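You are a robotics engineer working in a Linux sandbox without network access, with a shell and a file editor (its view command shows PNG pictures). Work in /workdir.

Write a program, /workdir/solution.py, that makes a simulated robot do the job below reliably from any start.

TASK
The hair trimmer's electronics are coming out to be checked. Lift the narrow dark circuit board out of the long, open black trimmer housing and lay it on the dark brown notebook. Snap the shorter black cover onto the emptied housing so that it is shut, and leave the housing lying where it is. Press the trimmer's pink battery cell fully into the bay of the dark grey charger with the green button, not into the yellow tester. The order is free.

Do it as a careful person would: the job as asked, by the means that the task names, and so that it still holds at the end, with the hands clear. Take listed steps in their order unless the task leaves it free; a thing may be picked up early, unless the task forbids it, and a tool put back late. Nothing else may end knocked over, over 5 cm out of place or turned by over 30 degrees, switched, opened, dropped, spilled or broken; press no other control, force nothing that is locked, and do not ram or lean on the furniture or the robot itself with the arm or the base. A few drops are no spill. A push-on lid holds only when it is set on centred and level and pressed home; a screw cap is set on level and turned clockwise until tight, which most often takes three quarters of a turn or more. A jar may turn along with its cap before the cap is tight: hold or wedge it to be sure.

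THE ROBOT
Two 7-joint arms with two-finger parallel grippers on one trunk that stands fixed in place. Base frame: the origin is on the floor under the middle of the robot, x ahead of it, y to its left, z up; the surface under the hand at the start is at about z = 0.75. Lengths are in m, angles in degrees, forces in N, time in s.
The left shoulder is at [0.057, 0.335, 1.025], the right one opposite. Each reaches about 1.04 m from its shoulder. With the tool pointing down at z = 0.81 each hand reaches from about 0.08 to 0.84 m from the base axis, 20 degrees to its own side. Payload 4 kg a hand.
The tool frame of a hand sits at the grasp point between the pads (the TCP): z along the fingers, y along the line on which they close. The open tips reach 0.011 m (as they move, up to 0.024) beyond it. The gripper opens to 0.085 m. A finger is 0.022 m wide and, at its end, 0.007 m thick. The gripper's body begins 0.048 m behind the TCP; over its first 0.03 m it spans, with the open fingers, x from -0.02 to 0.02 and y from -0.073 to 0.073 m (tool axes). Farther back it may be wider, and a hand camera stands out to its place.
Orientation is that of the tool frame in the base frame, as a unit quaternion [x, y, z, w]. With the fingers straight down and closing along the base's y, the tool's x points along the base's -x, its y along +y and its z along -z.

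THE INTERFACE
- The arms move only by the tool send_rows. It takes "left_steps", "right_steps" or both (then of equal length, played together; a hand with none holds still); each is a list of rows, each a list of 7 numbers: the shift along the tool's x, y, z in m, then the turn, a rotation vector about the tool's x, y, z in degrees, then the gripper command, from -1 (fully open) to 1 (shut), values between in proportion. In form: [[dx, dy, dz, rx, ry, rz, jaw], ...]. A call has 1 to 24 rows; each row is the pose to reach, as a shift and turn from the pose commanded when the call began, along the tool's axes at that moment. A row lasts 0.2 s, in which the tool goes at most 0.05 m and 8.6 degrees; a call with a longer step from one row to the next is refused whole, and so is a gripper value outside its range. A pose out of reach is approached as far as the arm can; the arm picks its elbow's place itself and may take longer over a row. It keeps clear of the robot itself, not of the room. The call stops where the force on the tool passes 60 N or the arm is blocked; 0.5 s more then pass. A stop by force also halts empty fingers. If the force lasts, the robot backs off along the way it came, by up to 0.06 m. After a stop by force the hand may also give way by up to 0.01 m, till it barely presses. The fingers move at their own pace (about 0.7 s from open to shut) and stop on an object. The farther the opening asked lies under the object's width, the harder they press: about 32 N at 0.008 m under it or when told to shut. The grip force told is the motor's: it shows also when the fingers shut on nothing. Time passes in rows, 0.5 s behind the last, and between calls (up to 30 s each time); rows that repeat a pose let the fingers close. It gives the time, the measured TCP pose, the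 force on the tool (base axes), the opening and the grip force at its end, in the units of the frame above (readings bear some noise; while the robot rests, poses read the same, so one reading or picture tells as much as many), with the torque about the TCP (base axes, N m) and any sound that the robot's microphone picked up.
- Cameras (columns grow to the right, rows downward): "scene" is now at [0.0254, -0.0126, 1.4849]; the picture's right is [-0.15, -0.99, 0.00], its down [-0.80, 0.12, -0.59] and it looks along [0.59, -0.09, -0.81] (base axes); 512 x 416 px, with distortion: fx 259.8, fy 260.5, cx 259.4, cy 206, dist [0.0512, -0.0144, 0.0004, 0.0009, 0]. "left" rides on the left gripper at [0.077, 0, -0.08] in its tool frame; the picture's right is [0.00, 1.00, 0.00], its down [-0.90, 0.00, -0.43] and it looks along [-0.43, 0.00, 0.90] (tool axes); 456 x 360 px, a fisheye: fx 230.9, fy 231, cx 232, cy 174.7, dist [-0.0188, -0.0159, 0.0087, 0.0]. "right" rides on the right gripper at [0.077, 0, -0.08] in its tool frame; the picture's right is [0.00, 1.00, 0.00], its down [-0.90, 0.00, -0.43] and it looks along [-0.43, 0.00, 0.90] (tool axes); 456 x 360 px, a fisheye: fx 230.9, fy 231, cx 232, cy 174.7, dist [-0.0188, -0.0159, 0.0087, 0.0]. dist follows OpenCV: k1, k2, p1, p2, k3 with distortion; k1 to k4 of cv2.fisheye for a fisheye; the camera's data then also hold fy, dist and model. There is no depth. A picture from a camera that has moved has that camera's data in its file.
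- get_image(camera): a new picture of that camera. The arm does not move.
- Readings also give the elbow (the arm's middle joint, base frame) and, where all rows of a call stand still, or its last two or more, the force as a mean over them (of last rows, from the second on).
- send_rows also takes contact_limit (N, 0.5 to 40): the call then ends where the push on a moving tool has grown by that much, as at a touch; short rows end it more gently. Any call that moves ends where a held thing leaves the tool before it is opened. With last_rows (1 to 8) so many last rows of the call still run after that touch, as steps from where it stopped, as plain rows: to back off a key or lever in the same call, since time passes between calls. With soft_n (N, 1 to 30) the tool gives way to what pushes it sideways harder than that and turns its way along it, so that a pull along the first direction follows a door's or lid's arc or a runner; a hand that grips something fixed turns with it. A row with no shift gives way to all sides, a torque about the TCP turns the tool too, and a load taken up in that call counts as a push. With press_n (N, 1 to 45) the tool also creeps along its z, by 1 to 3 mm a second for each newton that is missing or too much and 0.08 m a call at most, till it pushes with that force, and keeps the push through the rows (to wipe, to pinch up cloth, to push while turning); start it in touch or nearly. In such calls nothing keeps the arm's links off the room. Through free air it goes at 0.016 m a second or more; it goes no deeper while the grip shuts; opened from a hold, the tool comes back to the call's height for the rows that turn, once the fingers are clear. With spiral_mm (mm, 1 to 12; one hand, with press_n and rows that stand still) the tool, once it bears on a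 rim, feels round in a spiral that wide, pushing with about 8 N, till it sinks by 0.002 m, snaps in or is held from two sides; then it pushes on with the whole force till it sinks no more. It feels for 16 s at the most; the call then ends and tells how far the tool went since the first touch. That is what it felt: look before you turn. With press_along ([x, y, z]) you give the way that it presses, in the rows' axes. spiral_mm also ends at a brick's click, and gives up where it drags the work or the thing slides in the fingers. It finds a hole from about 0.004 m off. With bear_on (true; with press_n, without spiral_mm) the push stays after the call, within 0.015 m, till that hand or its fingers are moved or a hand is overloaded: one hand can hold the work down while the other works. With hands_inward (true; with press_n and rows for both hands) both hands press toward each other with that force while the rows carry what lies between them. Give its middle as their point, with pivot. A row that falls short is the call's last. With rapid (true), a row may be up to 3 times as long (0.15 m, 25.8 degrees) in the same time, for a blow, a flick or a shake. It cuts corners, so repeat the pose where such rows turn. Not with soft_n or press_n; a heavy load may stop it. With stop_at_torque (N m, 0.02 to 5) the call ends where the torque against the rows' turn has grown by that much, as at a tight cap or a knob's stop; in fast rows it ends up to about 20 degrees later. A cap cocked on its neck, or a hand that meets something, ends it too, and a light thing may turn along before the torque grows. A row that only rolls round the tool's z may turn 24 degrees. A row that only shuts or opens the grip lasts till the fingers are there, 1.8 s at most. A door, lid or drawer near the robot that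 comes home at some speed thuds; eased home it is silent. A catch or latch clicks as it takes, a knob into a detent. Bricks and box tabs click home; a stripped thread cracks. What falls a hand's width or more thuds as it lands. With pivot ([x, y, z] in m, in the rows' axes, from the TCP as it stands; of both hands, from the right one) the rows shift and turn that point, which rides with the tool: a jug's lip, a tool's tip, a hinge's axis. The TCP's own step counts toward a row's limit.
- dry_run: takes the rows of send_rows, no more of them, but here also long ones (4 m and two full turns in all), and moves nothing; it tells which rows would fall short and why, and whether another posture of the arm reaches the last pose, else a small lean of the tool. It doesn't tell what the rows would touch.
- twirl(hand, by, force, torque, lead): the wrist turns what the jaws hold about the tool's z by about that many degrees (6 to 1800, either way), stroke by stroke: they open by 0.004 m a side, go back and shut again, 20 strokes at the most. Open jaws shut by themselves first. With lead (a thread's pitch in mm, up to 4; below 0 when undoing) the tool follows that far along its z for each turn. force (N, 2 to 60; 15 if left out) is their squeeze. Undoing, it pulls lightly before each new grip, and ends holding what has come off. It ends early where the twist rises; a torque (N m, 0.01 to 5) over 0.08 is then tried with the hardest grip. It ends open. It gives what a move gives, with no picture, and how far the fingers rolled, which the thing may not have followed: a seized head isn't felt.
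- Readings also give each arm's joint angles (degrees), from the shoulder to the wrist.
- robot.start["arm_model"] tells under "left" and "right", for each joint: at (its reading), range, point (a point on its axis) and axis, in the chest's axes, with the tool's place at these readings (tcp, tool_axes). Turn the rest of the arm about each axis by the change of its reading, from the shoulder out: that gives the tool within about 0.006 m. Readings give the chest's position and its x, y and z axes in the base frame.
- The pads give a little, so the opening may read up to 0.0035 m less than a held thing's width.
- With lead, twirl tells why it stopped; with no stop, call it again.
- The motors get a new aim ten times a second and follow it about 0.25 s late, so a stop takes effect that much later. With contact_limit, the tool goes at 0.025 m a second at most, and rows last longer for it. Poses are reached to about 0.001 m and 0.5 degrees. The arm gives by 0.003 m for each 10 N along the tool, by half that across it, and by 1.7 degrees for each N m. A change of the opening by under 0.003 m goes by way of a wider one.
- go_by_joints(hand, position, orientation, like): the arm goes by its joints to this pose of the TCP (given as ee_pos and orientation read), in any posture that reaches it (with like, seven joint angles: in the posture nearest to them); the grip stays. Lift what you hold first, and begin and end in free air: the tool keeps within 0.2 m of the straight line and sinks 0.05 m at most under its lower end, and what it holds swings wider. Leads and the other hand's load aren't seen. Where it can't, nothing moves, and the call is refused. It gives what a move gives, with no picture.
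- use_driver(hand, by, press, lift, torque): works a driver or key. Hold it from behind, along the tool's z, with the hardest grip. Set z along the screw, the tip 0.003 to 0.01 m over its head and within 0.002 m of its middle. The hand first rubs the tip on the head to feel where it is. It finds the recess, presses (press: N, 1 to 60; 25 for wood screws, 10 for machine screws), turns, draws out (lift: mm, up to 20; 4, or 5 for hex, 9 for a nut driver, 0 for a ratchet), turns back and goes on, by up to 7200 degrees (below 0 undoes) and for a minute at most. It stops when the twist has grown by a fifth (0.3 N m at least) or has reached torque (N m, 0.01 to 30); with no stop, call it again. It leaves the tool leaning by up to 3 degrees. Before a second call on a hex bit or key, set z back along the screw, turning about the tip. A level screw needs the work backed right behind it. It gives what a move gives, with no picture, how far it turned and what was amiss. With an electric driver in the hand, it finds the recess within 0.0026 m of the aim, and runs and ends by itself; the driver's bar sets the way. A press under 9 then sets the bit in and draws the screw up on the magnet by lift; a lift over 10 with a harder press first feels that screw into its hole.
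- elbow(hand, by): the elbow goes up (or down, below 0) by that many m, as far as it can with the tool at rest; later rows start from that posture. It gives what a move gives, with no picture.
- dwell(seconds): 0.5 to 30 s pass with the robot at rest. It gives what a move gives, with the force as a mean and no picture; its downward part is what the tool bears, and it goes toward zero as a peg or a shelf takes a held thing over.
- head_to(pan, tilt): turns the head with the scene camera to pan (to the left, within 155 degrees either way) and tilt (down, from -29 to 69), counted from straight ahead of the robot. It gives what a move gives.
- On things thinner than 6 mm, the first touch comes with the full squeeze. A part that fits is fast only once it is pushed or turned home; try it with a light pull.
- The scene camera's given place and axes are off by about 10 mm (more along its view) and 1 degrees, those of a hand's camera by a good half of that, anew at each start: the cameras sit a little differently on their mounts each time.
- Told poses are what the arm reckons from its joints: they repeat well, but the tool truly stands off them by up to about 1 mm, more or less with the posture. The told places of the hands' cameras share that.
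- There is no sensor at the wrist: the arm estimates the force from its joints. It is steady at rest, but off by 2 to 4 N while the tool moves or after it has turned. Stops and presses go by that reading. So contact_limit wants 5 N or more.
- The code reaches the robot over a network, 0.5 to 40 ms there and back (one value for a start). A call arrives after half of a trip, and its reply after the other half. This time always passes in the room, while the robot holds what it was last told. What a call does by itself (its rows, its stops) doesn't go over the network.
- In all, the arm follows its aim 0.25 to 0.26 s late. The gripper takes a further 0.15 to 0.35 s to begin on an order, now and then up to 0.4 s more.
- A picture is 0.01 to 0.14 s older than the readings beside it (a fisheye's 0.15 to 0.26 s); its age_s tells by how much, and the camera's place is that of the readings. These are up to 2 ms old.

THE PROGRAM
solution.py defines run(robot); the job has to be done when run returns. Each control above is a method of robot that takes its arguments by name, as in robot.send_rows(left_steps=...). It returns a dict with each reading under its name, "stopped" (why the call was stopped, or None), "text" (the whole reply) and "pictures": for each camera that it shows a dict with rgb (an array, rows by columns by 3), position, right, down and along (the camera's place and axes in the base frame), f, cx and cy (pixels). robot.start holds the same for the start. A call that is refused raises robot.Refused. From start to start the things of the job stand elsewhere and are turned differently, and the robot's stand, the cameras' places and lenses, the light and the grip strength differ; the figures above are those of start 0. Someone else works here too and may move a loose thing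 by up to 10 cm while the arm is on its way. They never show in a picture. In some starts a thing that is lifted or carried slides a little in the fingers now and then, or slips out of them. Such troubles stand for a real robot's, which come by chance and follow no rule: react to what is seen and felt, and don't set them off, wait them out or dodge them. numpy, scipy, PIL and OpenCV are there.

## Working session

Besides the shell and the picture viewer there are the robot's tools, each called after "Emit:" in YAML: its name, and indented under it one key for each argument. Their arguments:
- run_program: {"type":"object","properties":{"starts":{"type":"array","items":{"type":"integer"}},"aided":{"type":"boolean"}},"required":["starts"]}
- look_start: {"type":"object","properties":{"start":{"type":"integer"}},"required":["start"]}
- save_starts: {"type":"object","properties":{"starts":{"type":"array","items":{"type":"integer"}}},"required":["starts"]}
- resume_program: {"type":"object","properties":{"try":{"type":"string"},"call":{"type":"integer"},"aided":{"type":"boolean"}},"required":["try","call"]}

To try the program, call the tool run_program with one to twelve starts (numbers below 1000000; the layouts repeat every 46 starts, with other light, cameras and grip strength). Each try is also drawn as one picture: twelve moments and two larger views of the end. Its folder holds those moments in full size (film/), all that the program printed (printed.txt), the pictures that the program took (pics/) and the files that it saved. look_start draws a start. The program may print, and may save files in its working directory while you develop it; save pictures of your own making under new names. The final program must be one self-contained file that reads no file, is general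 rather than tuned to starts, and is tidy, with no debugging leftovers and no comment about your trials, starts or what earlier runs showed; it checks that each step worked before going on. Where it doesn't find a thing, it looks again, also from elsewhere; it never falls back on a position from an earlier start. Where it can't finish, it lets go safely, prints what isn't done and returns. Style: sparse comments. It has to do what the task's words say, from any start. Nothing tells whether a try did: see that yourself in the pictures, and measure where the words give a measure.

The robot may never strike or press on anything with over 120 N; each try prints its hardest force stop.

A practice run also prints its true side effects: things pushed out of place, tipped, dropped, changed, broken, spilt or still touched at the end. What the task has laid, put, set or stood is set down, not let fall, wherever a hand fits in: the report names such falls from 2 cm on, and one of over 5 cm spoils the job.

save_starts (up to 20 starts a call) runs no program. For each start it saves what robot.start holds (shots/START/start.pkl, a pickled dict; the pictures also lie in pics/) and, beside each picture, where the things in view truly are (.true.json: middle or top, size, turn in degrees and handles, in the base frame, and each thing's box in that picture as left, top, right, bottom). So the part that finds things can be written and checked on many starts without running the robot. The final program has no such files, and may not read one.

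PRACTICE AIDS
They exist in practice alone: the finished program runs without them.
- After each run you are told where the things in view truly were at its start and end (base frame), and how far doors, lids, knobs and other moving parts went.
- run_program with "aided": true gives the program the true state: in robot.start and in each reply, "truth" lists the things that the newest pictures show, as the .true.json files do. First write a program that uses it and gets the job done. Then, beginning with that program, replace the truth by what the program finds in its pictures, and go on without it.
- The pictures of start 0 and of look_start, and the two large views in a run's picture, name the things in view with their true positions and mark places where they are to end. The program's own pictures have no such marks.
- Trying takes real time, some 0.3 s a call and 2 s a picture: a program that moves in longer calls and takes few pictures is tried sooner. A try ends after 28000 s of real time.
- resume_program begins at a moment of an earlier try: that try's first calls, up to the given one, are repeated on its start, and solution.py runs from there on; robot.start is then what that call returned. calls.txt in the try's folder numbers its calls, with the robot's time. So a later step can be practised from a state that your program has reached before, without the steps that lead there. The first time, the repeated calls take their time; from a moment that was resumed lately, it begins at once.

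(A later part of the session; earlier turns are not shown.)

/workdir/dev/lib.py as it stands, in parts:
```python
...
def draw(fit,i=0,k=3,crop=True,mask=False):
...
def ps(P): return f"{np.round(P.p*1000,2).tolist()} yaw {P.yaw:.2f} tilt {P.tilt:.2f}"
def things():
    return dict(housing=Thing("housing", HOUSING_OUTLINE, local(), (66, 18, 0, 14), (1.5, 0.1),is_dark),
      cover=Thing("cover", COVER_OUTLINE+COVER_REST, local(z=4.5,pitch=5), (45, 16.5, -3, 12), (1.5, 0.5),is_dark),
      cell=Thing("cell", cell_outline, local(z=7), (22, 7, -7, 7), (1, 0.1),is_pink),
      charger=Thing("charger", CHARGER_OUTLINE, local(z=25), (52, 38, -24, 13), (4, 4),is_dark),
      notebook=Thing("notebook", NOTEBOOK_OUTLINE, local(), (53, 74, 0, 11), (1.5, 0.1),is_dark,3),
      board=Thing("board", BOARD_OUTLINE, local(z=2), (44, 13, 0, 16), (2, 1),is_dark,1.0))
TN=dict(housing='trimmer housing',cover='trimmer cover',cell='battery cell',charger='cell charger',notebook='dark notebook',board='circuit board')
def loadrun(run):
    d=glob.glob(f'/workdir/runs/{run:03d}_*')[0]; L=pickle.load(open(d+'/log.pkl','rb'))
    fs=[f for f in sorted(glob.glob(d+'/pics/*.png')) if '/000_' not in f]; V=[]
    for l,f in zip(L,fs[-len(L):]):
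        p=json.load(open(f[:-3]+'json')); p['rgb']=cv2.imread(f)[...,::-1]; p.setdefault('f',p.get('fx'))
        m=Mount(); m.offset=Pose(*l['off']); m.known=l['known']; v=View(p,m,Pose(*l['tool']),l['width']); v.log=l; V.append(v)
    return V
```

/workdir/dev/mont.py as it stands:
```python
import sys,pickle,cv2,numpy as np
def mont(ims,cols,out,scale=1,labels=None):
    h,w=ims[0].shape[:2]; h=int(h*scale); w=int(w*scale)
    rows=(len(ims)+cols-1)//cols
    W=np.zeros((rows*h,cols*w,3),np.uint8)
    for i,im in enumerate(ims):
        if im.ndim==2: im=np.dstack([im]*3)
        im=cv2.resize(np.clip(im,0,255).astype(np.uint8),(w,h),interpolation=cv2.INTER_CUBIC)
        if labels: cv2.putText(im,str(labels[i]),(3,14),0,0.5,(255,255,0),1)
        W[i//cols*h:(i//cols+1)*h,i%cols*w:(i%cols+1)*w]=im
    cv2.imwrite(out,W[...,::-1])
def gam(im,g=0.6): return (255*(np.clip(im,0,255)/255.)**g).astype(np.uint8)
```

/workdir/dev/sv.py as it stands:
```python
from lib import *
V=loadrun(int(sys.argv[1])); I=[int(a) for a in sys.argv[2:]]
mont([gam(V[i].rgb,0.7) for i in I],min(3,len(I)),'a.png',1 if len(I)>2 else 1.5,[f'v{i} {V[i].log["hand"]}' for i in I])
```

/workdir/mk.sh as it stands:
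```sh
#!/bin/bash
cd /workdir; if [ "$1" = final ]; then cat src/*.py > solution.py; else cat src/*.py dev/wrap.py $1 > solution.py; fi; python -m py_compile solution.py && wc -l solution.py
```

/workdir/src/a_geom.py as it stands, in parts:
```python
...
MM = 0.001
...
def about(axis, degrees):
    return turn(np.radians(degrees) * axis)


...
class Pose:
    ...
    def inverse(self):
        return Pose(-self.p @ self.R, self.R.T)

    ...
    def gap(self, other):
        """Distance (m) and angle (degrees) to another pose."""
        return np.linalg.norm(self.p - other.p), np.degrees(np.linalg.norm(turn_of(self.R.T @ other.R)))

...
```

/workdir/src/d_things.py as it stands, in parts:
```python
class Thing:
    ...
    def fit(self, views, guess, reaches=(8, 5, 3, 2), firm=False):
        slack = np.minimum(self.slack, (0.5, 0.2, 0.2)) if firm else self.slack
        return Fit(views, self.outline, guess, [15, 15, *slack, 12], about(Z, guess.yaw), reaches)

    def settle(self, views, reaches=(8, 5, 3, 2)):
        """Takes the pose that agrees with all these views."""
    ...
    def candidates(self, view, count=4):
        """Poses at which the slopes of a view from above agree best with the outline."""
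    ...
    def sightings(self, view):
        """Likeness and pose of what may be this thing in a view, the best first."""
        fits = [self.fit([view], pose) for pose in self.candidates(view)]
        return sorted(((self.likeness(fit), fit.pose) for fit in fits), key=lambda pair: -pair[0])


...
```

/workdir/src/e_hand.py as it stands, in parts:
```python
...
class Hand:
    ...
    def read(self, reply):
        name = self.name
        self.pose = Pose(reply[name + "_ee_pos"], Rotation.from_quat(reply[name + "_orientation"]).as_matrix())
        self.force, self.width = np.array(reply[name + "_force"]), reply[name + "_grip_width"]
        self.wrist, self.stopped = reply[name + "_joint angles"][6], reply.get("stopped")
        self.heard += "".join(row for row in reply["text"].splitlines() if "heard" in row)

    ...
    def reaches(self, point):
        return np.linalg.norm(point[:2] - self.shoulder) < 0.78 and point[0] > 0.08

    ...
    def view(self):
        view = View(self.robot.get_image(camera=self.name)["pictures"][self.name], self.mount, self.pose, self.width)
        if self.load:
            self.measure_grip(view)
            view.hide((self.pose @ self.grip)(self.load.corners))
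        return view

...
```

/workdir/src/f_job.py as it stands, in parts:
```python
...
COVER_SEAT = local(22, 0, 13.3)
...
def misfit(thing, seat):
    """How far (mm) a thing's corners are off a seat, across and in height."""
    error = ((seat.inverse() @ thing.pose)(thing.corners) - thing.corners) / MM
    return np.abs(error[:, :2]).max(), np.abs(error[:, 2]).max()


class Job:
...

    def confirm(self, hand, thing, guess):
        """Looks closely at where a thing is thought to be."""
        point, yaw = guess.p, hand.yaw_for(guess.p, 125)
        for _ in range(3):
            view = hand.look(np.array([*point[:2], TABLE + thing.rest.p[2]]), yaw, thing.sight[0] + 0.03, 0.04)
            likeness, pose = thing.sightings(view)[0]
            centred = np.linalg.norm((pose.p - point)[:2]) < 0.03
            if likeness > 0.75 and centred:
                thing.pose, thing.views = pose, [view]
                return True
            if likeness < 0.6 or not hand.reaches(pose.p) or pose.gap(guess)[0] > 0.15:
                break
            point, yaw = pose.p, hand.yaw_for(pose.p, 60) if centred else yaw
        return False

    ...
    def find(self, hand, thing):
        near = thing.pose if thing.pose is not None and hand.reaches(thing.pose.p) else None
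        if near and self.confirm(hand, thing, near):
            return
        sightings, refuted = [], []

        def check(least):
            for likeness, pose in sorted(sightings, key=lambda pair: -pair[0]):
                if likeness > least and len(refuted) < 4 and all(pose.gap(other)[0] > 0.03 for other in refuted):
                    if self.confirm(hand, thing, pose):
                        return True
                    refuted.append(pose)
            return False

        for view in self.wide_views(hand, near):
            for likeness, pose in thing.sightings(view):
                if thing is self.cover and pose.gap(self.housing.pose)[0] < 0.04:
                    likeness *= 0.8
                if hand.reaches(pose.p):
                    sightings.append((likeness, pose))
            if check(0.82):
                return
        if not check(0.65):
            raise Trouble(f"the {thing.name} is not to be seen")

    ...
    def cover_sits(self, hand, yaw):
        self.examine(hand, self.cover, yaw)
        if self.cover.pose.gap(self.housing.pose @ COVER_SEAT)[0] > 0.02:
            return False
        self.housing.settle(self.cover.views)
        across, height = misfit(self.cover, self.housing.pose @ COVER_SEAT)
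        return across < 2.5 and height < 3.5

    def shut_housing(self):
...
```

Emit:
run_program:
  starts: [0,1,2]

```text
start 0: the program ran to its end; ended at 649 s after 387 calls; force stops 0; side effects: none; picture: runs/017_start0/film.png
truly, at the start (base frame, m): circuit board middle [0.37, 0.022, 0.76], turned 90.0 degrees; dark notebook middle [0.391, -0.351, 0.755], turned 134.0 degrees; trimmer housing middle [0.37, 0.001, 0.757], turned 90.0 degrees; battery cell middle [0.386, 0.233, 0.757], turned -93.0 degrees; cell charger bay top [0.601, 0.378, 0.774], turned 18.0 degrees; contact cleaner nozzle middle [0.584, -0.366, 0.964], slid to -0.0 (shut 0.0, open 0.003); charger button middle [0.581, 0.341, 0.775], slid to -0.0 (shut 0.0, open 0.001); contact cleaner can middle [0.584, -0.358, 0.853], turned 90.0 degrees; computer mouse middle [0.585, -0.2, 0.772], turned 174.0 degrees; cell charger cord middle [0.538, 0.401, 0.763]; cell charger middle [0.606, 0.362, 0.768], turned 18.0 degrees; cell charger plug middle [0.575, 0.477, 0.806], turned 0.0 degrees; flux tin lid middle [0.584, -0.098, 0.768], turned 90.0 degrees; stubby screwdriver middle [0.518, -0.26, 0.766], turned 95.0 degrees; flux brush middle [0.518, -0.103, 0.754], turned -92.0 degrees; flux tin middle [0.584, -0.098, 0.761], turned 90.0 degrees
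truly, at the end (base frame, m): circuit board middle [0.391, -0.353, 0.77], turned 52.0 degrees; dark notebook middle [0.391, -0.351, 0.755], turned 134.0 degrees; trimmer housing middle [0.372, 0.001, 0.757], turned 89.0 degrees; battery cell middle [0.602, 0.378, 0.781], turned 18.0 degrees; cell charger bay top [0.601, 0.378, 0.774], turned 18.0 degrees; contact cleaner nozzle middle [0.584, -0.366, 0.964], slid to -0.0 (shut 0.0, open 0.003); circuit board spring contact middle [0.376, -0.366, 0.769], slid to -0.0006 (shut -0.001, open 0.002); notebook cover middle [0.391, -0.351, 0.761], turned to -0.0 degrees (shut 0.0, open 178.0); contact cleaner can middle [0.584, -0.358, 0.853], turned 90.0 degrees; cell charger plug middle [0.575, 0.477, 0.806], turned 0.0 degrees; cell charger cord middle [0.538, 0.401, 0.763]; stubby screwdriver middle [0.518, -0.26, 0.766], turned 95.0 degrees; charger button middle [0.581, 0.341, 0.775], slid to -0.0 (shut 0.0, open 0.001); stiff cleaning brush middle [0.522, -0.532, 0.754], turned 93.0 degrees; clear tape roll middle [0.582, -0.298, 0.762], turned 90.0 degrees; cell charger middle [0.606, 0.362, 0.768], turned 18.0 degrees
truly, parts that move: contact cleaner nozzle slides from 0 (shut) to 3 (open) mm: -0 at the start, -0 to -0 on the way, -0 at the end; charger button slides from 0 (shut) to 1 (open) mm: -0 at the start, -0 to -0 on the way, -0 at the end; circuit board spring contact slides from -1 (shut) to 2 (open) mm: -0.6 at the start, -0.6 to -0.6 on the way, -0.6 at the end; notebook cover turns from 0 (shut) to 178 (open) degrees: -0 at the start, -0 to -0 on the way, -0 at the end; trimmer power button slides from 0 (shut) to 1 (open) mm: -0 at the start, -0 to -0 on the way, -0 at the end; motor spring clip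 slides from -1 (shut) to 1 (open) mm: -0.6 at the start, -0.6 to -0.6 on the way, -0.6 at the end; soldering iron button slides from 0 (shut) to 1 (open) mm: -0 at the start, -0 to -0 on the way, -0 at the end; combination pliers handle turns from 0 (shut) to 28 (open) degrees: 0 at the start, 0 to 0 on the way, 0 at the end
Trying again: the cover has not snapped on.
Trying again: the housing is not to be seen.
Trying again: the cover is not to be seen.
Trying again: the cover is not to be seen.
Trying again: the housing is not to be seen.
Not done: the cover is not on the housing.

start 1: the program ran to its end; ended at 344 s after 229 calls; force stops 0; side effects: none; picture: runs/017_start1/film.png
truly, at the start (base frame, m): circuit board middle [0.37, -0.028, 0.76], turned 90.0 degrees; dark notebook middle [0.318, -0.381, 0.755], turned 74.0 degrees; trimmer housing middle [0.37, -0.049, 0.757], turned 90.0 degrees; battery cell middle [0.326, 0.216, 0.757], turned -135.0 degrees; cell charger bay top [0.605, 0.329, 0.774], turned 2.0 degrees; contact cleaner nozzle middle [0.584, -0.416, 0.964], slid to -0.0 (shut 0.0, open 0.003); contact cleaner can middle [0.584, -0.408, 0.853], turned 90.0 degrees; computer mouse middle [0.585, -0.25, 0.772], turned 174.0 degrees; stubby screwdriver middle [0.518, -0.31, 0.766], turned 95.0 degrees; flux tin lid middle [0.584, -0.148, 0.768], turned 90.0 degrees; flux brush middle [0.518, -0.153, 0.754], turned -92.0 degrees; flux tin middle [0.584, -0.148, 0.761], turned 90.0 degrees; clear tape roll middle [0.582, -0.348, 0.762], turned 90.0 degrees; cordless soldering iron middle [0.654, -0.1, 0.784], turned 90.0 degrees; trimmer cover middle [0.32, 0.101, 0.758], turned 90.0 degrees; trimmer power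 button middle [0.319, 0.072, 0.761], slid to -0.0 (shut 0.0, open 0.001)
truly, at the end (base frame, m): circuit board middle [0.315, -0.387, 0.77], turned 44.0 degrees; dark notebook middle [0.318, -0.381, 0.755], turned 74.0 degrees; trimmer housing middle [0.37, -0.049, 0.757], turned 90.0 degrees; battery cell middle [0.606, 0.329, 0.781], turned 2.0 degrees; cell charger bay top [0.606, 0.329, 0.774], turned 2.0 degrees; contact cleaner nozzle middle [0.584, -0.416, 0.964], slid to -0.0 (shut 0.0, open 0.003); circuit board spring contact middle [0.299, -0.398, 0.769], slid to -0.0006 (shut -0.001, open 0.002); notebook cover middle [0.318, -0.381, 0.761], turned to -0.0 degrees (shut 0.0, open 178.0); contact cleaner can middle [0.584, -0.408, 0.853], turned 90.0 degrees; cell charger plug middle [0.575, 0.427, 0.806], turned 0.0 degrees; stubby screwdriver middle [0.518, -0.31, 0.766], turned 95.0 degrees; cell charger cord middle [0.533, 0.36, 0.759]; charger button middle [0.577, 0.299, 0.775], slid to -0.0 (shut 0.0, open 0.001); clear tape roll middle [0.582, -0.348, 0.762], turned 90.0 degrees; computer mouse middle [0.585, -0.25, 0.772], turned 174.0 degrees; cell charger middle [0.606, 0.312, 0.768], turned 2.0 degrees
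truly, parts that move: contact cleaner nozzle slides from 0 (shut) to 3 (open) mm: -0 at the start, -0 to -0 on the way, -0 at the end; trimmer power button slides from 0 (shut) to 1 (open) mm: -0 at the start, -0 to -0 on the way, -0 at the end; notebook cover turns from 0 (shut) to 178 (open) degrees: -0 at the start, -0 to -0 on the way, -0 at the end; motor spring clip slides from -1 (shut) to 1 (open) mm: -0.6 at the start, -0.6 to -0.6 on the way, -0.6 at the end; circuit board spring contact slides from -1 (shut) to 2 (open) mm: -0.6 at the start, -0.6 to -0.6 on the way, -0.6 at the end; soldering iron button slides from 0 (shut) to 1 (open) mm: -0 at the start, -0 to -0 on the way, -0 at the end; charger button slides from 0 (shut) to 1 (open) mm: -0 at the start, -0 to -0 on the way, -0 at the end; cell tester spring contact slides from -1 (shut) to 2 (open) mm: -0.6 at the start, -0.6 to -0.6 on the way, -0.6 at the end

start 2: the program ran to its end; ended at 599 s after 367 calls; force stops 0; side effects: none; picture: runs/017_start2/film.png
truly, at the start (base frame, m): circuit board middle [0.37, 0.022, 0.76], turned 90.0 degrees; dark notebook middle [0.328, -0.395, 0.755], turned -68.0 degrees; trimmer housing middle [0.37, 0.001, 0.757], turned 90.0 degrees; battery cell middle [0.446, -0.064, 0.757], turned -177.0 degrees; cell charger bay top [0.6, 0.34, 0.774], turned -99.0 degrees; contact cleaner nozzle middle [0.584, -0.366, 0.964], slid to -0.0 (shut 0.0, open 0.003); contact cleaner can middle [0.584, -0.358, 0.853], turned 90.0 degrees; stubby screwdriver middle [0.518, -0.26, 0.766], turned 95.0 degrees; computer mouse middle [0.585, -0.2, 0.772], turned 174.0 degrees; clear tape roll middle [0.582, -0.298, 0.762], turned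 90.0 degrees; flux tin lid middle [0.584, -0.098, 0.768], turned 90.0 degrees; combination pliers handle middle [0.66, -0.275, 0.759], turned to 0.0 degrees (shut 0.0, open 28.0); flux brush middle [0.518, -0.103, 0.754], turned -92.0 degrees; flux tin middle [0.584, -0.098, 0.761], turned 90.0 degrees; combination pliers middle [0.679, -0.274, 0.758], turned -61.0 degrees; cordless soldering iron middle [0.654, -0.05, 0.784], turned 90.0 degrees
truly, at the end (base frame, m): circuit board middle [0.327, -0.401, 0.77], turned 41.0 degrees; dark notebook middle [0.328, -0.395, 0.755], turned -68.0 degrees; trimmer housing middle [0.37, 0.0, 0.757], turned 91.0 degrees; battery cell middle [0.6, 0.34, 0.781], turned -99.0 degrees; cell charger bay top [0.6, 0.34, 0.774], turned -99.0 degrees; contact cleaner nozzle middle [0.584, -0.366, 0.964], slid to -0.0 (shut 0.0, open 0.003); notebook cover middle [0.328, -0.395, 0.761], turned to -0.0 degrees (shut 0.0, open 178.0); contact cleaner can middle [0.584, -0.358, 0.853], turned 90.0 degrees; cell charger plug middle [0.575, 0.477, 0.806], turned 0.0 degrees; stubby screwdriver middle [0.518, -0.26, 0.766], turned 95.0 degrees; cell charger cord middle [0.566, 0.45, 0.775]; charger button middle [0.576, 0.375, 0.775], slid to -0.0 (shut 0.0, open 0.001); cell charger middle [0.583, 0.343, 0.768], turned -99.0 degrees; stiff cleaning brush middle [0.522, -0.532, 0.754], turned 93.0 degrees; clear tape roll middle [0.582, -0.298, 0.762], turned 90.0 degrees; thermal pad blister pack middle [0.62, -0.435, 0.756], turned 78.0 degrees
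truly, parts that move: contact cleaner nozzle slides from 0 (shut) to 3 (open) mm: -0 at the start, -0 to -0 on the way, -0 at the end; combination pliers handle turns from 0 (shut) to 28 (open) degrees: 0 at the start, 0 to 0 on the way, 0 at the end; motor spring clip slides from -1 (shut) to 1 (open) mm: -0.6 at the start, -0.6 to -0.6 on the way, -0.6 at the end; circuit board spring contact slides from -1 (shut) to 2 (open) mm: -0.6 at the start, -0.6 to -0.6 on the way, -0.6 at the end; charger button slides from 0 (shut) to 1 (open) mm: -0 at the start, -0 to -0 on the way, -0 at the end; trimmer power button slides from 0 (shut) to 1 (open) mm: -0 at the start, -0 to -0 on the way, -0 at the end; soldering iron button slides from 0 (shut) to 1 (open) mm: -0 at the start, -0 to -0 on the way, -0 at the end; notebook cover turns from 0 (shut) to 178 (open) degrees: -0 at the start, -0 to -0 on the way, -0 at the end
Trying again: the cover has not snapped on.
Trying again: the left hand does not get there.
Trying again: the cover is not to be seen.
Trying again: the cover is not to be seen.
Trying again: the housing is not to be seen.
Not done: the cover is not on the housing.
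```

```bash
cd /workdir && grep -n -A45 "calibrate left" runs/017_start0/log.txt | cut -c1-260
```

```text
15:[90 v22] calibrate left (2.0 -0.4 5.2) r[-0.0, -0.2, 0.5] housing (370.8 1.3 750.4) y90.0 t0.0 m[0.93, 0.83, 0.67, 0.95, 0.93, 0.94] sh0.29 sw-0.16
16-[94 v23] confirm cover True from (316.9 153.1 751.2) y90.4 t4.3 -> (320.7 151.1 754.0) y90.0 t4.0 [1.0, 0.85, 0.75]
17-[104 v25]    settle cover (321.0 150.9 754.5) y89.7 t5.1 m[0.82, 1.0] sh0.14
18-[108 v26]    settle cover (321.0 151.0 754.8) y89.7 t4.9 m[0.82, 1.0, 1.0] sh0.22
19-[112 v26] pick cover w0.0324 j7 44.5
20-[115 v27]    grip cover (-0.7 -0.7 24.8) r[-0.1, -0.5, 0.3] m0.99 w0.0324
21-[115 v27]    settle housing (370.8 1.3 750.3) y90.0 t0.0 m[0.83, 0.67, 0.95, 0.93, 0.94, 1.0] sh0.30
22-[117 v28]    grip cover (-0.5 -0.8 25.0) r[-0.1, -0.6, 0.3] m0.96 w0.0324
23-[117 v28]    settle housing (370.8 1.3 750.3) y90.0 t0.0 m[0.67, 0.95, 0.92, 0.94, 1.0, 0.97] sh0.33
24-[125 v28]    left stopped=None ['heard: snap'] at (370.6 22.3 788.9) y89.7 t1.0 j7 31.1
25-[129 v28] press short -0.2 heard 'heard: snap'  792.7:0 791.4:1 790.9:5 790.7:6 790.5:7 790.4:10 788.9:12 788.6:13 788.5:18 788.5:20
26-[141 v30]    settle cover (371.1 23.4 764.4) y89.7 t0.2 m[0.75, 0.85] sh0.21
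27-[141 v30]    settle housing (370.9 4.9 755.2) y90.2 t0.0 m[0.68, 0.59] sh0.11
28-   misfit cover 3.6 4.4 (-3.4 -0.2 -4.2) r[-0.2, 0.2, -0.5]
29-Trying again: the cover has not snapped on.
30-[146 v31] confirm cover True from (371.1 23.4 764.4) y89.7 t0.2 -> (370.8 23.1 764.6) y88.8 t2.8 [0.79, 0.74, 0.55]
31-[156 v33]    settle cover (370.9 22.9 764.3) y89.6 t0.5 m[0.75, 0.86] sh0.23
32-[156 v33]    settle housing (370.6 4.6 754.8) y90.2 t0.0 m[0.67, 0.52] sh0.07
33-   misfit cover 3.9 4.2 (-3.7 -0.3 -3.8) r[-0.2, -0.4, -0.5]
34-[160 v34]    settle cover (371.2 22.8 763.7) y89.6 t0.5 m[0.73, 0.86, 0.87] sh0.55
35-[164 v34] pick cover w0.0324 j7 31.9
36-[166 v35]    grip cover (-0.5 -0.8 25.0) r[-0.0, -0.5, -0.7] m0.99 w0.0324
37-[166 v35] still_there housing NO (371.2 0.8 754.8) y89.9 t0.0 m0.55
38-[168 v36]    grip cover (-0.8 -0.0 24.4) r[-0.0, -0.2, -0.4] m0.86 w0.0324
39-[168 v36] confirm housing False from (370.6 4.6 754.8) y90.2 t0.0 ->  [0.91, 0.63, 0.58]
40-[170 v37]    grip cover (-0.7 0.1 24.2) r[-0.0, -0.0, -0.4] m0.93 w0.0324
41-[172 v38]    grip cover (-0.7 -0.1 23.9) r[-0.0, -0.0, -0.4] m1.00 w0.0324
42-[174 v39]    grip cover (-0.5 -0.5 24.0) r[-0.0, -0.1, -0.5] m0.95 w0.0324
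43-[177 v40]    grip cover (-0.4 0.2 24.1) r[-0.0, -0.1, -0.4] m1.00 w0.0324
44-[179 v41]    grip cover (-1.1 0.5 24.6) r[-0.0, -0.3, -0.3] m0.88 w0.0324
45-[179 v41] confirm housing False from (338.9 -96.8 750.0) y-16.6 t0.0 ->  [0.52, 0.49, 0.39]
46-[183 v42]    grip cover (-0.4 -0.7 24.1) r[0.0, -0.4, -0.3] m0.82 w0.0324
47-[185 v43]    grip cover (-0.3 0.2 24.0) r[-0.0, -0.1, -0.5] m1.00 w0.0324
48-[188 v44]    grip cover (-0.5 -0.6 23.9) r[-0.0, -0.2, -0.5] m1.00 w0.0324
49-[188 v44] confirm housing False from (547.1 241.8 750.3) y29.9 t0.0 ->  [0.57, 0.56, 0.55]
50-[190 v45]    grip cover (-1.1 -0.2 24.5) r[-0.0, -0.2, -0.4] m0.96 w0.0324
51-[190 v45] confirm housing False from (345.2 199.4 750.0) y-176.5 t0.0 ->  [0.67, 0.51, 0.5]
52-[192 v46]    grip cover (-0.8 -0.6 24.0) r[-0.0, -0.4, -0.2] m0.81 w0.0324
53-[192 v46] confirm housing False from (281.0 388.4 750.0) y-138.9 t0.0 ->  [0.48, 0.44, 0.43]
54-Trying again: the housing is not to be seen.
55-[195 v46]    left stopped=stopped in row 11 (left hand): the force on the tool changed by as much as was asked; the commanded pose now lies on the row's line, as far along as the tool got [] at (371.3 22.3 789.0) y89.8 t0.5 j7 25.8
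56-[197 v46] lay_down goal (371.1 22.6 788.4) y89.6 t0.5
57-[202 v47] confirm cover False from (372.0 23.3 765.0) y89.6 t0.8 ->  [0.72, 0.53, 0.47]
58-[218 v54] confirm cover False from (372.6 21.8 764.0) y89.4 t0.1 ->  [0.66, 0.6, 0.53]
59-[222 v55] confirm cover False from (515.8 595.1 754.2) y-94.8 t3.6 ->  [0.47, 0.46, 0.35]
60-Trying again: the cover is not to be seen.
```

```bash
cd /workdir && grep -A32 "calibrate left" runs/017_start2/log.txt | cut -c1-260; echo; grep -A20 "calibrate left" runs/017_start1/log.txt | cut -c1-260
```

```text
[91 v22] calibrate left (3.9 4.3 8.1) r[-0.3, -0.4, 0.4] housing (369.7 -0.6 750.4) y90.6 t0.0 m[0.97, 0.94, 0.83, 0.94, 0.89, 0.94] sh0.15 sw-0.10
[95 v23] confirm cover True from (318.5 150.2 750.8) y90.3 t4.6 -> (319.3 150.4 755.0) y89.9 t5.2 [1.0, 0.87, 0.78]
[105 v25]    settle cover (319.7 149.8 754.2) y90.0 t5.3 m[0.82, 1.0] sh0.23
[109 v26]    settle cover (319.8 149.7 754.0) y90.0 t4.9 m[0.82, 1.0, 1.0] sh0.29
[113 v26] pick cover w0.0324 j7 53.8
[116 v27]    grip cover (0.2 0.1 23.8) r[-0.0, -0.3, -0.2] m1.00 w0.0324
[116 v27]    settle housing (369.8 -0.6 750.4) y90.6 t0.0 m[0.94, 0.82, 0.94, 0.89, 0.94, 1.0] sh0.14
[118 v28]    grip cover (0.1 -0.0 24.0) r[-0.0, -0.4, -0.1] m1.00 w0.0324
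[118 v28]    settle housing (369.8 -0.7 750.4) y90.6 t0.0 m[0.82, 0.96, 0.89, 0.94, 1.0, 0.95] sh0.16
[126 v28]    left stopped=None ['heard: snap'] at (369.9 21.0 788.0) y91.0 t0.6 j7 38.1
[130 v28] press short 0.2 heard 'heard: snap'  791.5:1 790.2:2 789.7:3 789.4:8 789.3:11 789.1:12 788.0:15 787.9:17 787.9:21 787.9:23
[142 v30]    settle cover (370.0 21.5 764.4) y91.1 t0.4 m[0.78, 0.86] sh0.18
[142 v30]    settle housing (370.1 2.9 754.9) y91.5 t0.0 m[0.66, 0.63] sh0.07
   misfit cover 3.6 4.1 (-3.4 -0.3 -3.8) r[-0.2, -0.3, -0.4]
Trying again: the cover has not snapped on.
[147 v31] confirm cover False from (370.0 21.5 764.4) y91.1 t0.4 ->  [0.76, 0.7, 0.59]
[163 v38] confirm cover False from (370.0 21.1 763.8) y90.9 t0.5 ->  [0.72, 0.7, 0.58]
[167 v39] confirm cover False from (513.4 595.3 754.7) y-93.7 t5.8 ->  [0.44, 0.43, 0.33]
[170 v39]    left stopped=None ['left hand out of reach, approached as far as the arm can: row 7 (row 7: joint 4 at its end (1 is at the shoulder); short by 0.023 m and 2.0 degrees)'] at (430.6 -286.1 874.8) y-20.7 t0.3 j7 140.8
[171 v39]    left stopped=None ['left hand out of reach, approached as far as the arm can: row 1 (row 1: joint 4 at its end (1 is at the shoulder); short by 0.029 m and 3.0 degrees)'] at (430.1 -287.6 874.9) y-21.2 t0.4 j7 141.9
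[172 v39]    left stopped=None ['left hand out of reach, approached as far as the arm can: row 1 (row 1: joint 4 at its end (1 is at the shoulder); short by 0.029 m and 3.0 degrees)'] at (429.5 -289.7 874.7) y-21.6 t0.7 j7 142.1
[172 v39] confirm FAILED the left hand does not get there
Trying again: the left hand does not get there.
[176 v40] confirm cover False from (370.0 21.5 764.4) y91.1 t0.4 ->  [0.77, 0.56, 0.56]
[192 v47] confirm cover False from (369.5 21.7 764.5) y91.0 t0.2 ->  [0.8, 0.57, 0.57]
[196 v48] confirm cover False from (514.1 594.1 754.1) y-93.5 t5.2 ->  [0.46, 0.42, 0.38]
[200 v49] confirm cover False from (585.9 337.9 754.2) y-10.0 t4.6 ->  [0.43, 0.41, 0.38]
Trying again: the cover is not to be seen.
[205 v50] confirm cover False from (370.0 21.5 764.4) y91.1 t0.4 ->  [0.76, 0.57, 0.56]
[221 v57] confirm cover False from (369.6 20.5 763.8) y90.8 t0.5 ->  [0.74, 0.73, 0.56]
[225 v58] confirm cover False from (514.0 594.8 755.1) y-93.7 t6.2 ->  [0.45, 0.44, 0.29]
Trying again: the cover is not to be seen.
[237 v61] confirm cover True from (370.0 21.5 764.4) y91.1 t0.4 -> (369.4 21.1 764.4) y91.0 t0.1 [0.8, 0.65, 0.62]

[94 v23] calibrate left (-4.2 -1.1 -1.6) r[-0.2, 0.5, -0.2] housing (370.8 -47.9 750.8) y90.5 t0.0 m[0.85, 0.71, 0.74, 0.97, 0.95, 0.91] sh0.24 sw-0.15
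[98 v24] confirm cover True from (316.8 102.1 750.0) y90.5 t3.8 -> (320.4 101.3 755.1) y90.5 t3.9 [1.0, 0.81, 0.71]
[108 v26]    settle cover (320.6 100.9 755.3) y90.2 t4.7 m[0.83, 1.0] sh0.41
[112 v27]    settle cover (320.7 101.0 755.5) y90.2 t4.8 m[0.83, 1.0, 1.0] sh0.52
[116 v27] pick cover w0.0324 j7 48.9
[119 v28]    grip cover (-1.4 -0.9 24.7) r[-0.1, -0.6, 0.3] m1.00 w0.0324
[119 v28]    settle housing (371.0 -48.0 750.7) y90.6 t0.1 m[0.7, 0.74, 0.95, 0.95, 0.93, 0.98] sh0.46
[121 v29]    grip cover (-1.1 -0.6 24.7) r[-0.2, -0.7, 0.3] m1.00 w0.0324
[121 v29]    settle housing (370.9 -48.1 750.7) y90.5 t0.1 m[0.74, 0.97, 0.95, 0.93, 1.0, 0.97] sh0.50
[129 v29]    left stopped=None ['heard: snap'] at (370.8 -27.3 789.0) y89.9 t1.1 j7 38.3
[132 v29] press short 0.2 heard 'heard: snap'  792.1:-1 790.9:3 790.8:4 790.4:6 790.2:9 789.8:12 789.0:12 789.0:15 788.9:19
[144 v31]    settle cover (370.7 -25.9 765.1) y90.2 t0.4 m[0.73, 0.9] sh0.28
[144 v31]    settle housing (370.2 -47.7 751.4) y90.9 t0.1 m[0.83, 0.51] sh0.19
   misfit cover 1.5 0.5 (-0.2 -0.9 0.3) r[0.2, -0.2, -0.6]
[151 v33] confirm charger True from (606.5 315.3 774.9) y2.2 t0.5 -> (605.5 313.0 776.0) y2.1 t1.4 [0.96, 0.58, 0.45]
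[157 v35]    settle charger (606.6 313.3 776.9) y2.0 t0.3 m[0.88, 0.99] sh0.41
[160 v36] confirm cell True from (325.5 217.2 759.1) y45.7 t0.0 -> (326.5 217.0 759.0) y45.6 t0.1 [1.0, 1.0, 0.43]
[170 v38]    settle cell (326.6 217.0 758.7) y45.6 t0.3 m[1.0, 1.0] sh0.22
[172 v39]    settle cell (326.7 217.0 758.7) y-134.4 t0.8 m[1.0, 1.0, 1.0] sh0.29
[176 v39] pick cell w0.0141 j7 108.2
[179 v40]    grip cell (1.6 -0.5 20.5) r[0.3, 0.1, 179.9] m0.69 w0.0141
```

```bash
cd /workdir/dev && python - <<'E'
s=open('lib.py').read()
a=s.index('def things():'); b=s.index('TN=dict')
s=s[:a]+'''class _R:
    start={h+k:v for h in('left','right') for k,v in {'_ee_pos':[0,0,0],'_orientation':[0,1,0,0],'_force':[0,0,0],'_grip_width':.085,'_joint angles':[0]*7}.items()}|{'text':''}
def things():
    j=Job(_R); return {k:v for k,v in vars(j).items() if isinstance(v,Thing)}
'''+s[b:]
s=s.replace("def loadrun(run):\n    d=glob.glob(f'/workdir/runs/{run:03d}_*')[0]","def loadrun(run,start=None):\n    d=glob.glob(f'/workdir/runs/{run:03d}_'+('*' if start is None else f'start{start}'))[0]")
open('lib.py','w').write(s)
open('sv.py','w').write('''from lib import *
V=loadrun(int(sys.argv[1]),int(sys.argv[2])); I=[int(a) for a in sys.argv[3:]]
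mont([gam(V[i].rgb,0.7) for i in I],min(3,len(I)),'a.png',1 if len(I)>2 else 1.5,[f'v{i} {V[i].log["hand"]}' for i in I])
''')
E
python - <<'E'
from lib import *
T=things(); ims=[]
for st,I,P in ((0,(29,30,31),Pose([.3711,.0234,.7644],about(Z,89.7))),(2,(29,30,31),Pose([.370,.0215,.7644],about(Z,91.1)))):
    V=loadrun(17,st)
    for i in I:
        f=T['cover'].fit([V[i]],P,(3,2),firm=True); ims.append(draw(f,0,4))
mont(ims,3,'a.png')
E
```

```text
(no output)
```

View /workdir/dev/a.png

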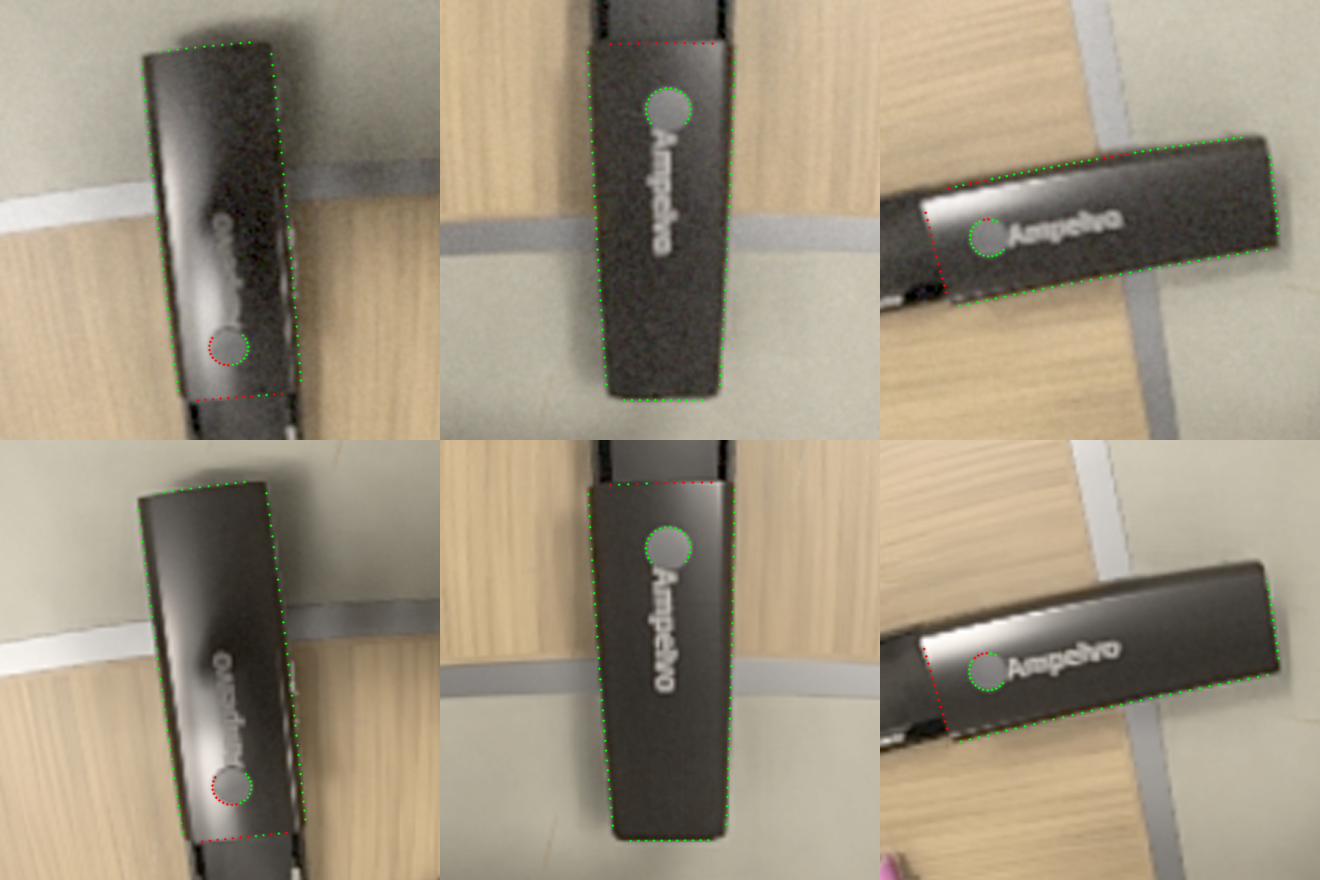

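```bash
cd /workdir && cat > dev/ed.py <<'E'
def sub(path, old, new, count=1):
    path='/workdir/'+path
    s=open(path).read(); assert old in s, (path, old); open(path,'w').write(s.replace(old,new,count))
E
cd dev && python - <<'E'
from ed import sub
sub('src/d_things.py','''        fits = [self.fit([view], pose) for pose in self.candidates(view)]
''','''        fits = [self.fit([view], pose) for pose in self.candidates(view) + [self.pose] if pose]
''')
sub('src/e_hand.py','< 0.78 and','< 0.72 and')
sub('src/f_job.py','''    def confirm(self, hand, thing, guess):
''','''    def sightings(self, hand, thing, view):
        def weight(pose):
            if thing is not self.cover:
                return 1.0
            # Over the housing, the cover shows fewer edges; what lies low there is the housing itself.
            x, y, z = self.housing.pose.inverse()(pose.p) / MM
            return 1.0 if abs(x) > 70 or abs(y) > 20 else 1.15 * (z > 10)

        found = [(likeness * weight(pose), pose) for likeness, pose in thing.sightings(view) if hand.reaches(pose.p)]
        return sorted(found, key=lambda pair: -pair[0]) or [(0.0, view.tool)]

    def confirm(self, hand, thing, guess):
''')
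sub('src/f_job.py','''            likeness, pose = thing.sightings(view)[0]
''','''            likeness, pose = self.sightings(hand, thing, view)[0]
''')
sub('src/f_job.py','''likeness < 0.6 or not hand.reaches(pose.p) or pose''','''likeness < 0.6 or pose''')
sub('src/f_job.py','''            for likeness, pose in thing.sightings(view):
                if thing is self.cover and pose.gap(self.housing.pose)[0] < 0.04:
                    likeness *= 0.8
                if hand.reaches(pose.p):
                    sightings.append((likeness, pose))
            if check(0.82):
                return
        if not check(0.65):
''','''            sightings += self.sightings(hand, thing, view)
            if check(0.82):
                return
        sightings = [(likeness, pose) for likeness, pose in sightings if not near or pose.gap(near)[0] < 0.2]
        if not check(0.65):
''')
sub('src/f_job.py','''        if self.cover.pose.gap(self.housing.pose @ COVER_SEAT)[0] > 0.02:
            return False
        self.housing.settle(self.cover.views)
        across, height = misfit(self.cover, self.housing.pose @ COVER_SEAT)
        return across < 2.5 and height < 3.5
''','''        across, height = misfit(self.cover, self.housing.pose @ COVER_SEAT)
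        return across < 8 and height < 5 if "snap" in hand.heard else across < 3.5 and height < 3.5
''')
E
cd .. && ./mk.sh && cat > dev/rep.sh <<'E'
#!/bin/bash
# usage: rep.sh RUN  -> short digest
for d in /workdir/runs/$1_*; do echo "== $d"; grep -E "FAILED|Trying|Not done|misfit|press short|stopped=stopped in|out of reach| NO |False|heard: [^s]" $d/log.txt | grep -v "changed by as much" | sed -E "s/heard '.*'.*//; s/; the commanded pose[^[]*//" | cut -c1-${2:-150} | head -${3:-24}; done
E
chmod +x dev/rep.sh
```

```text
986 solution.py
```

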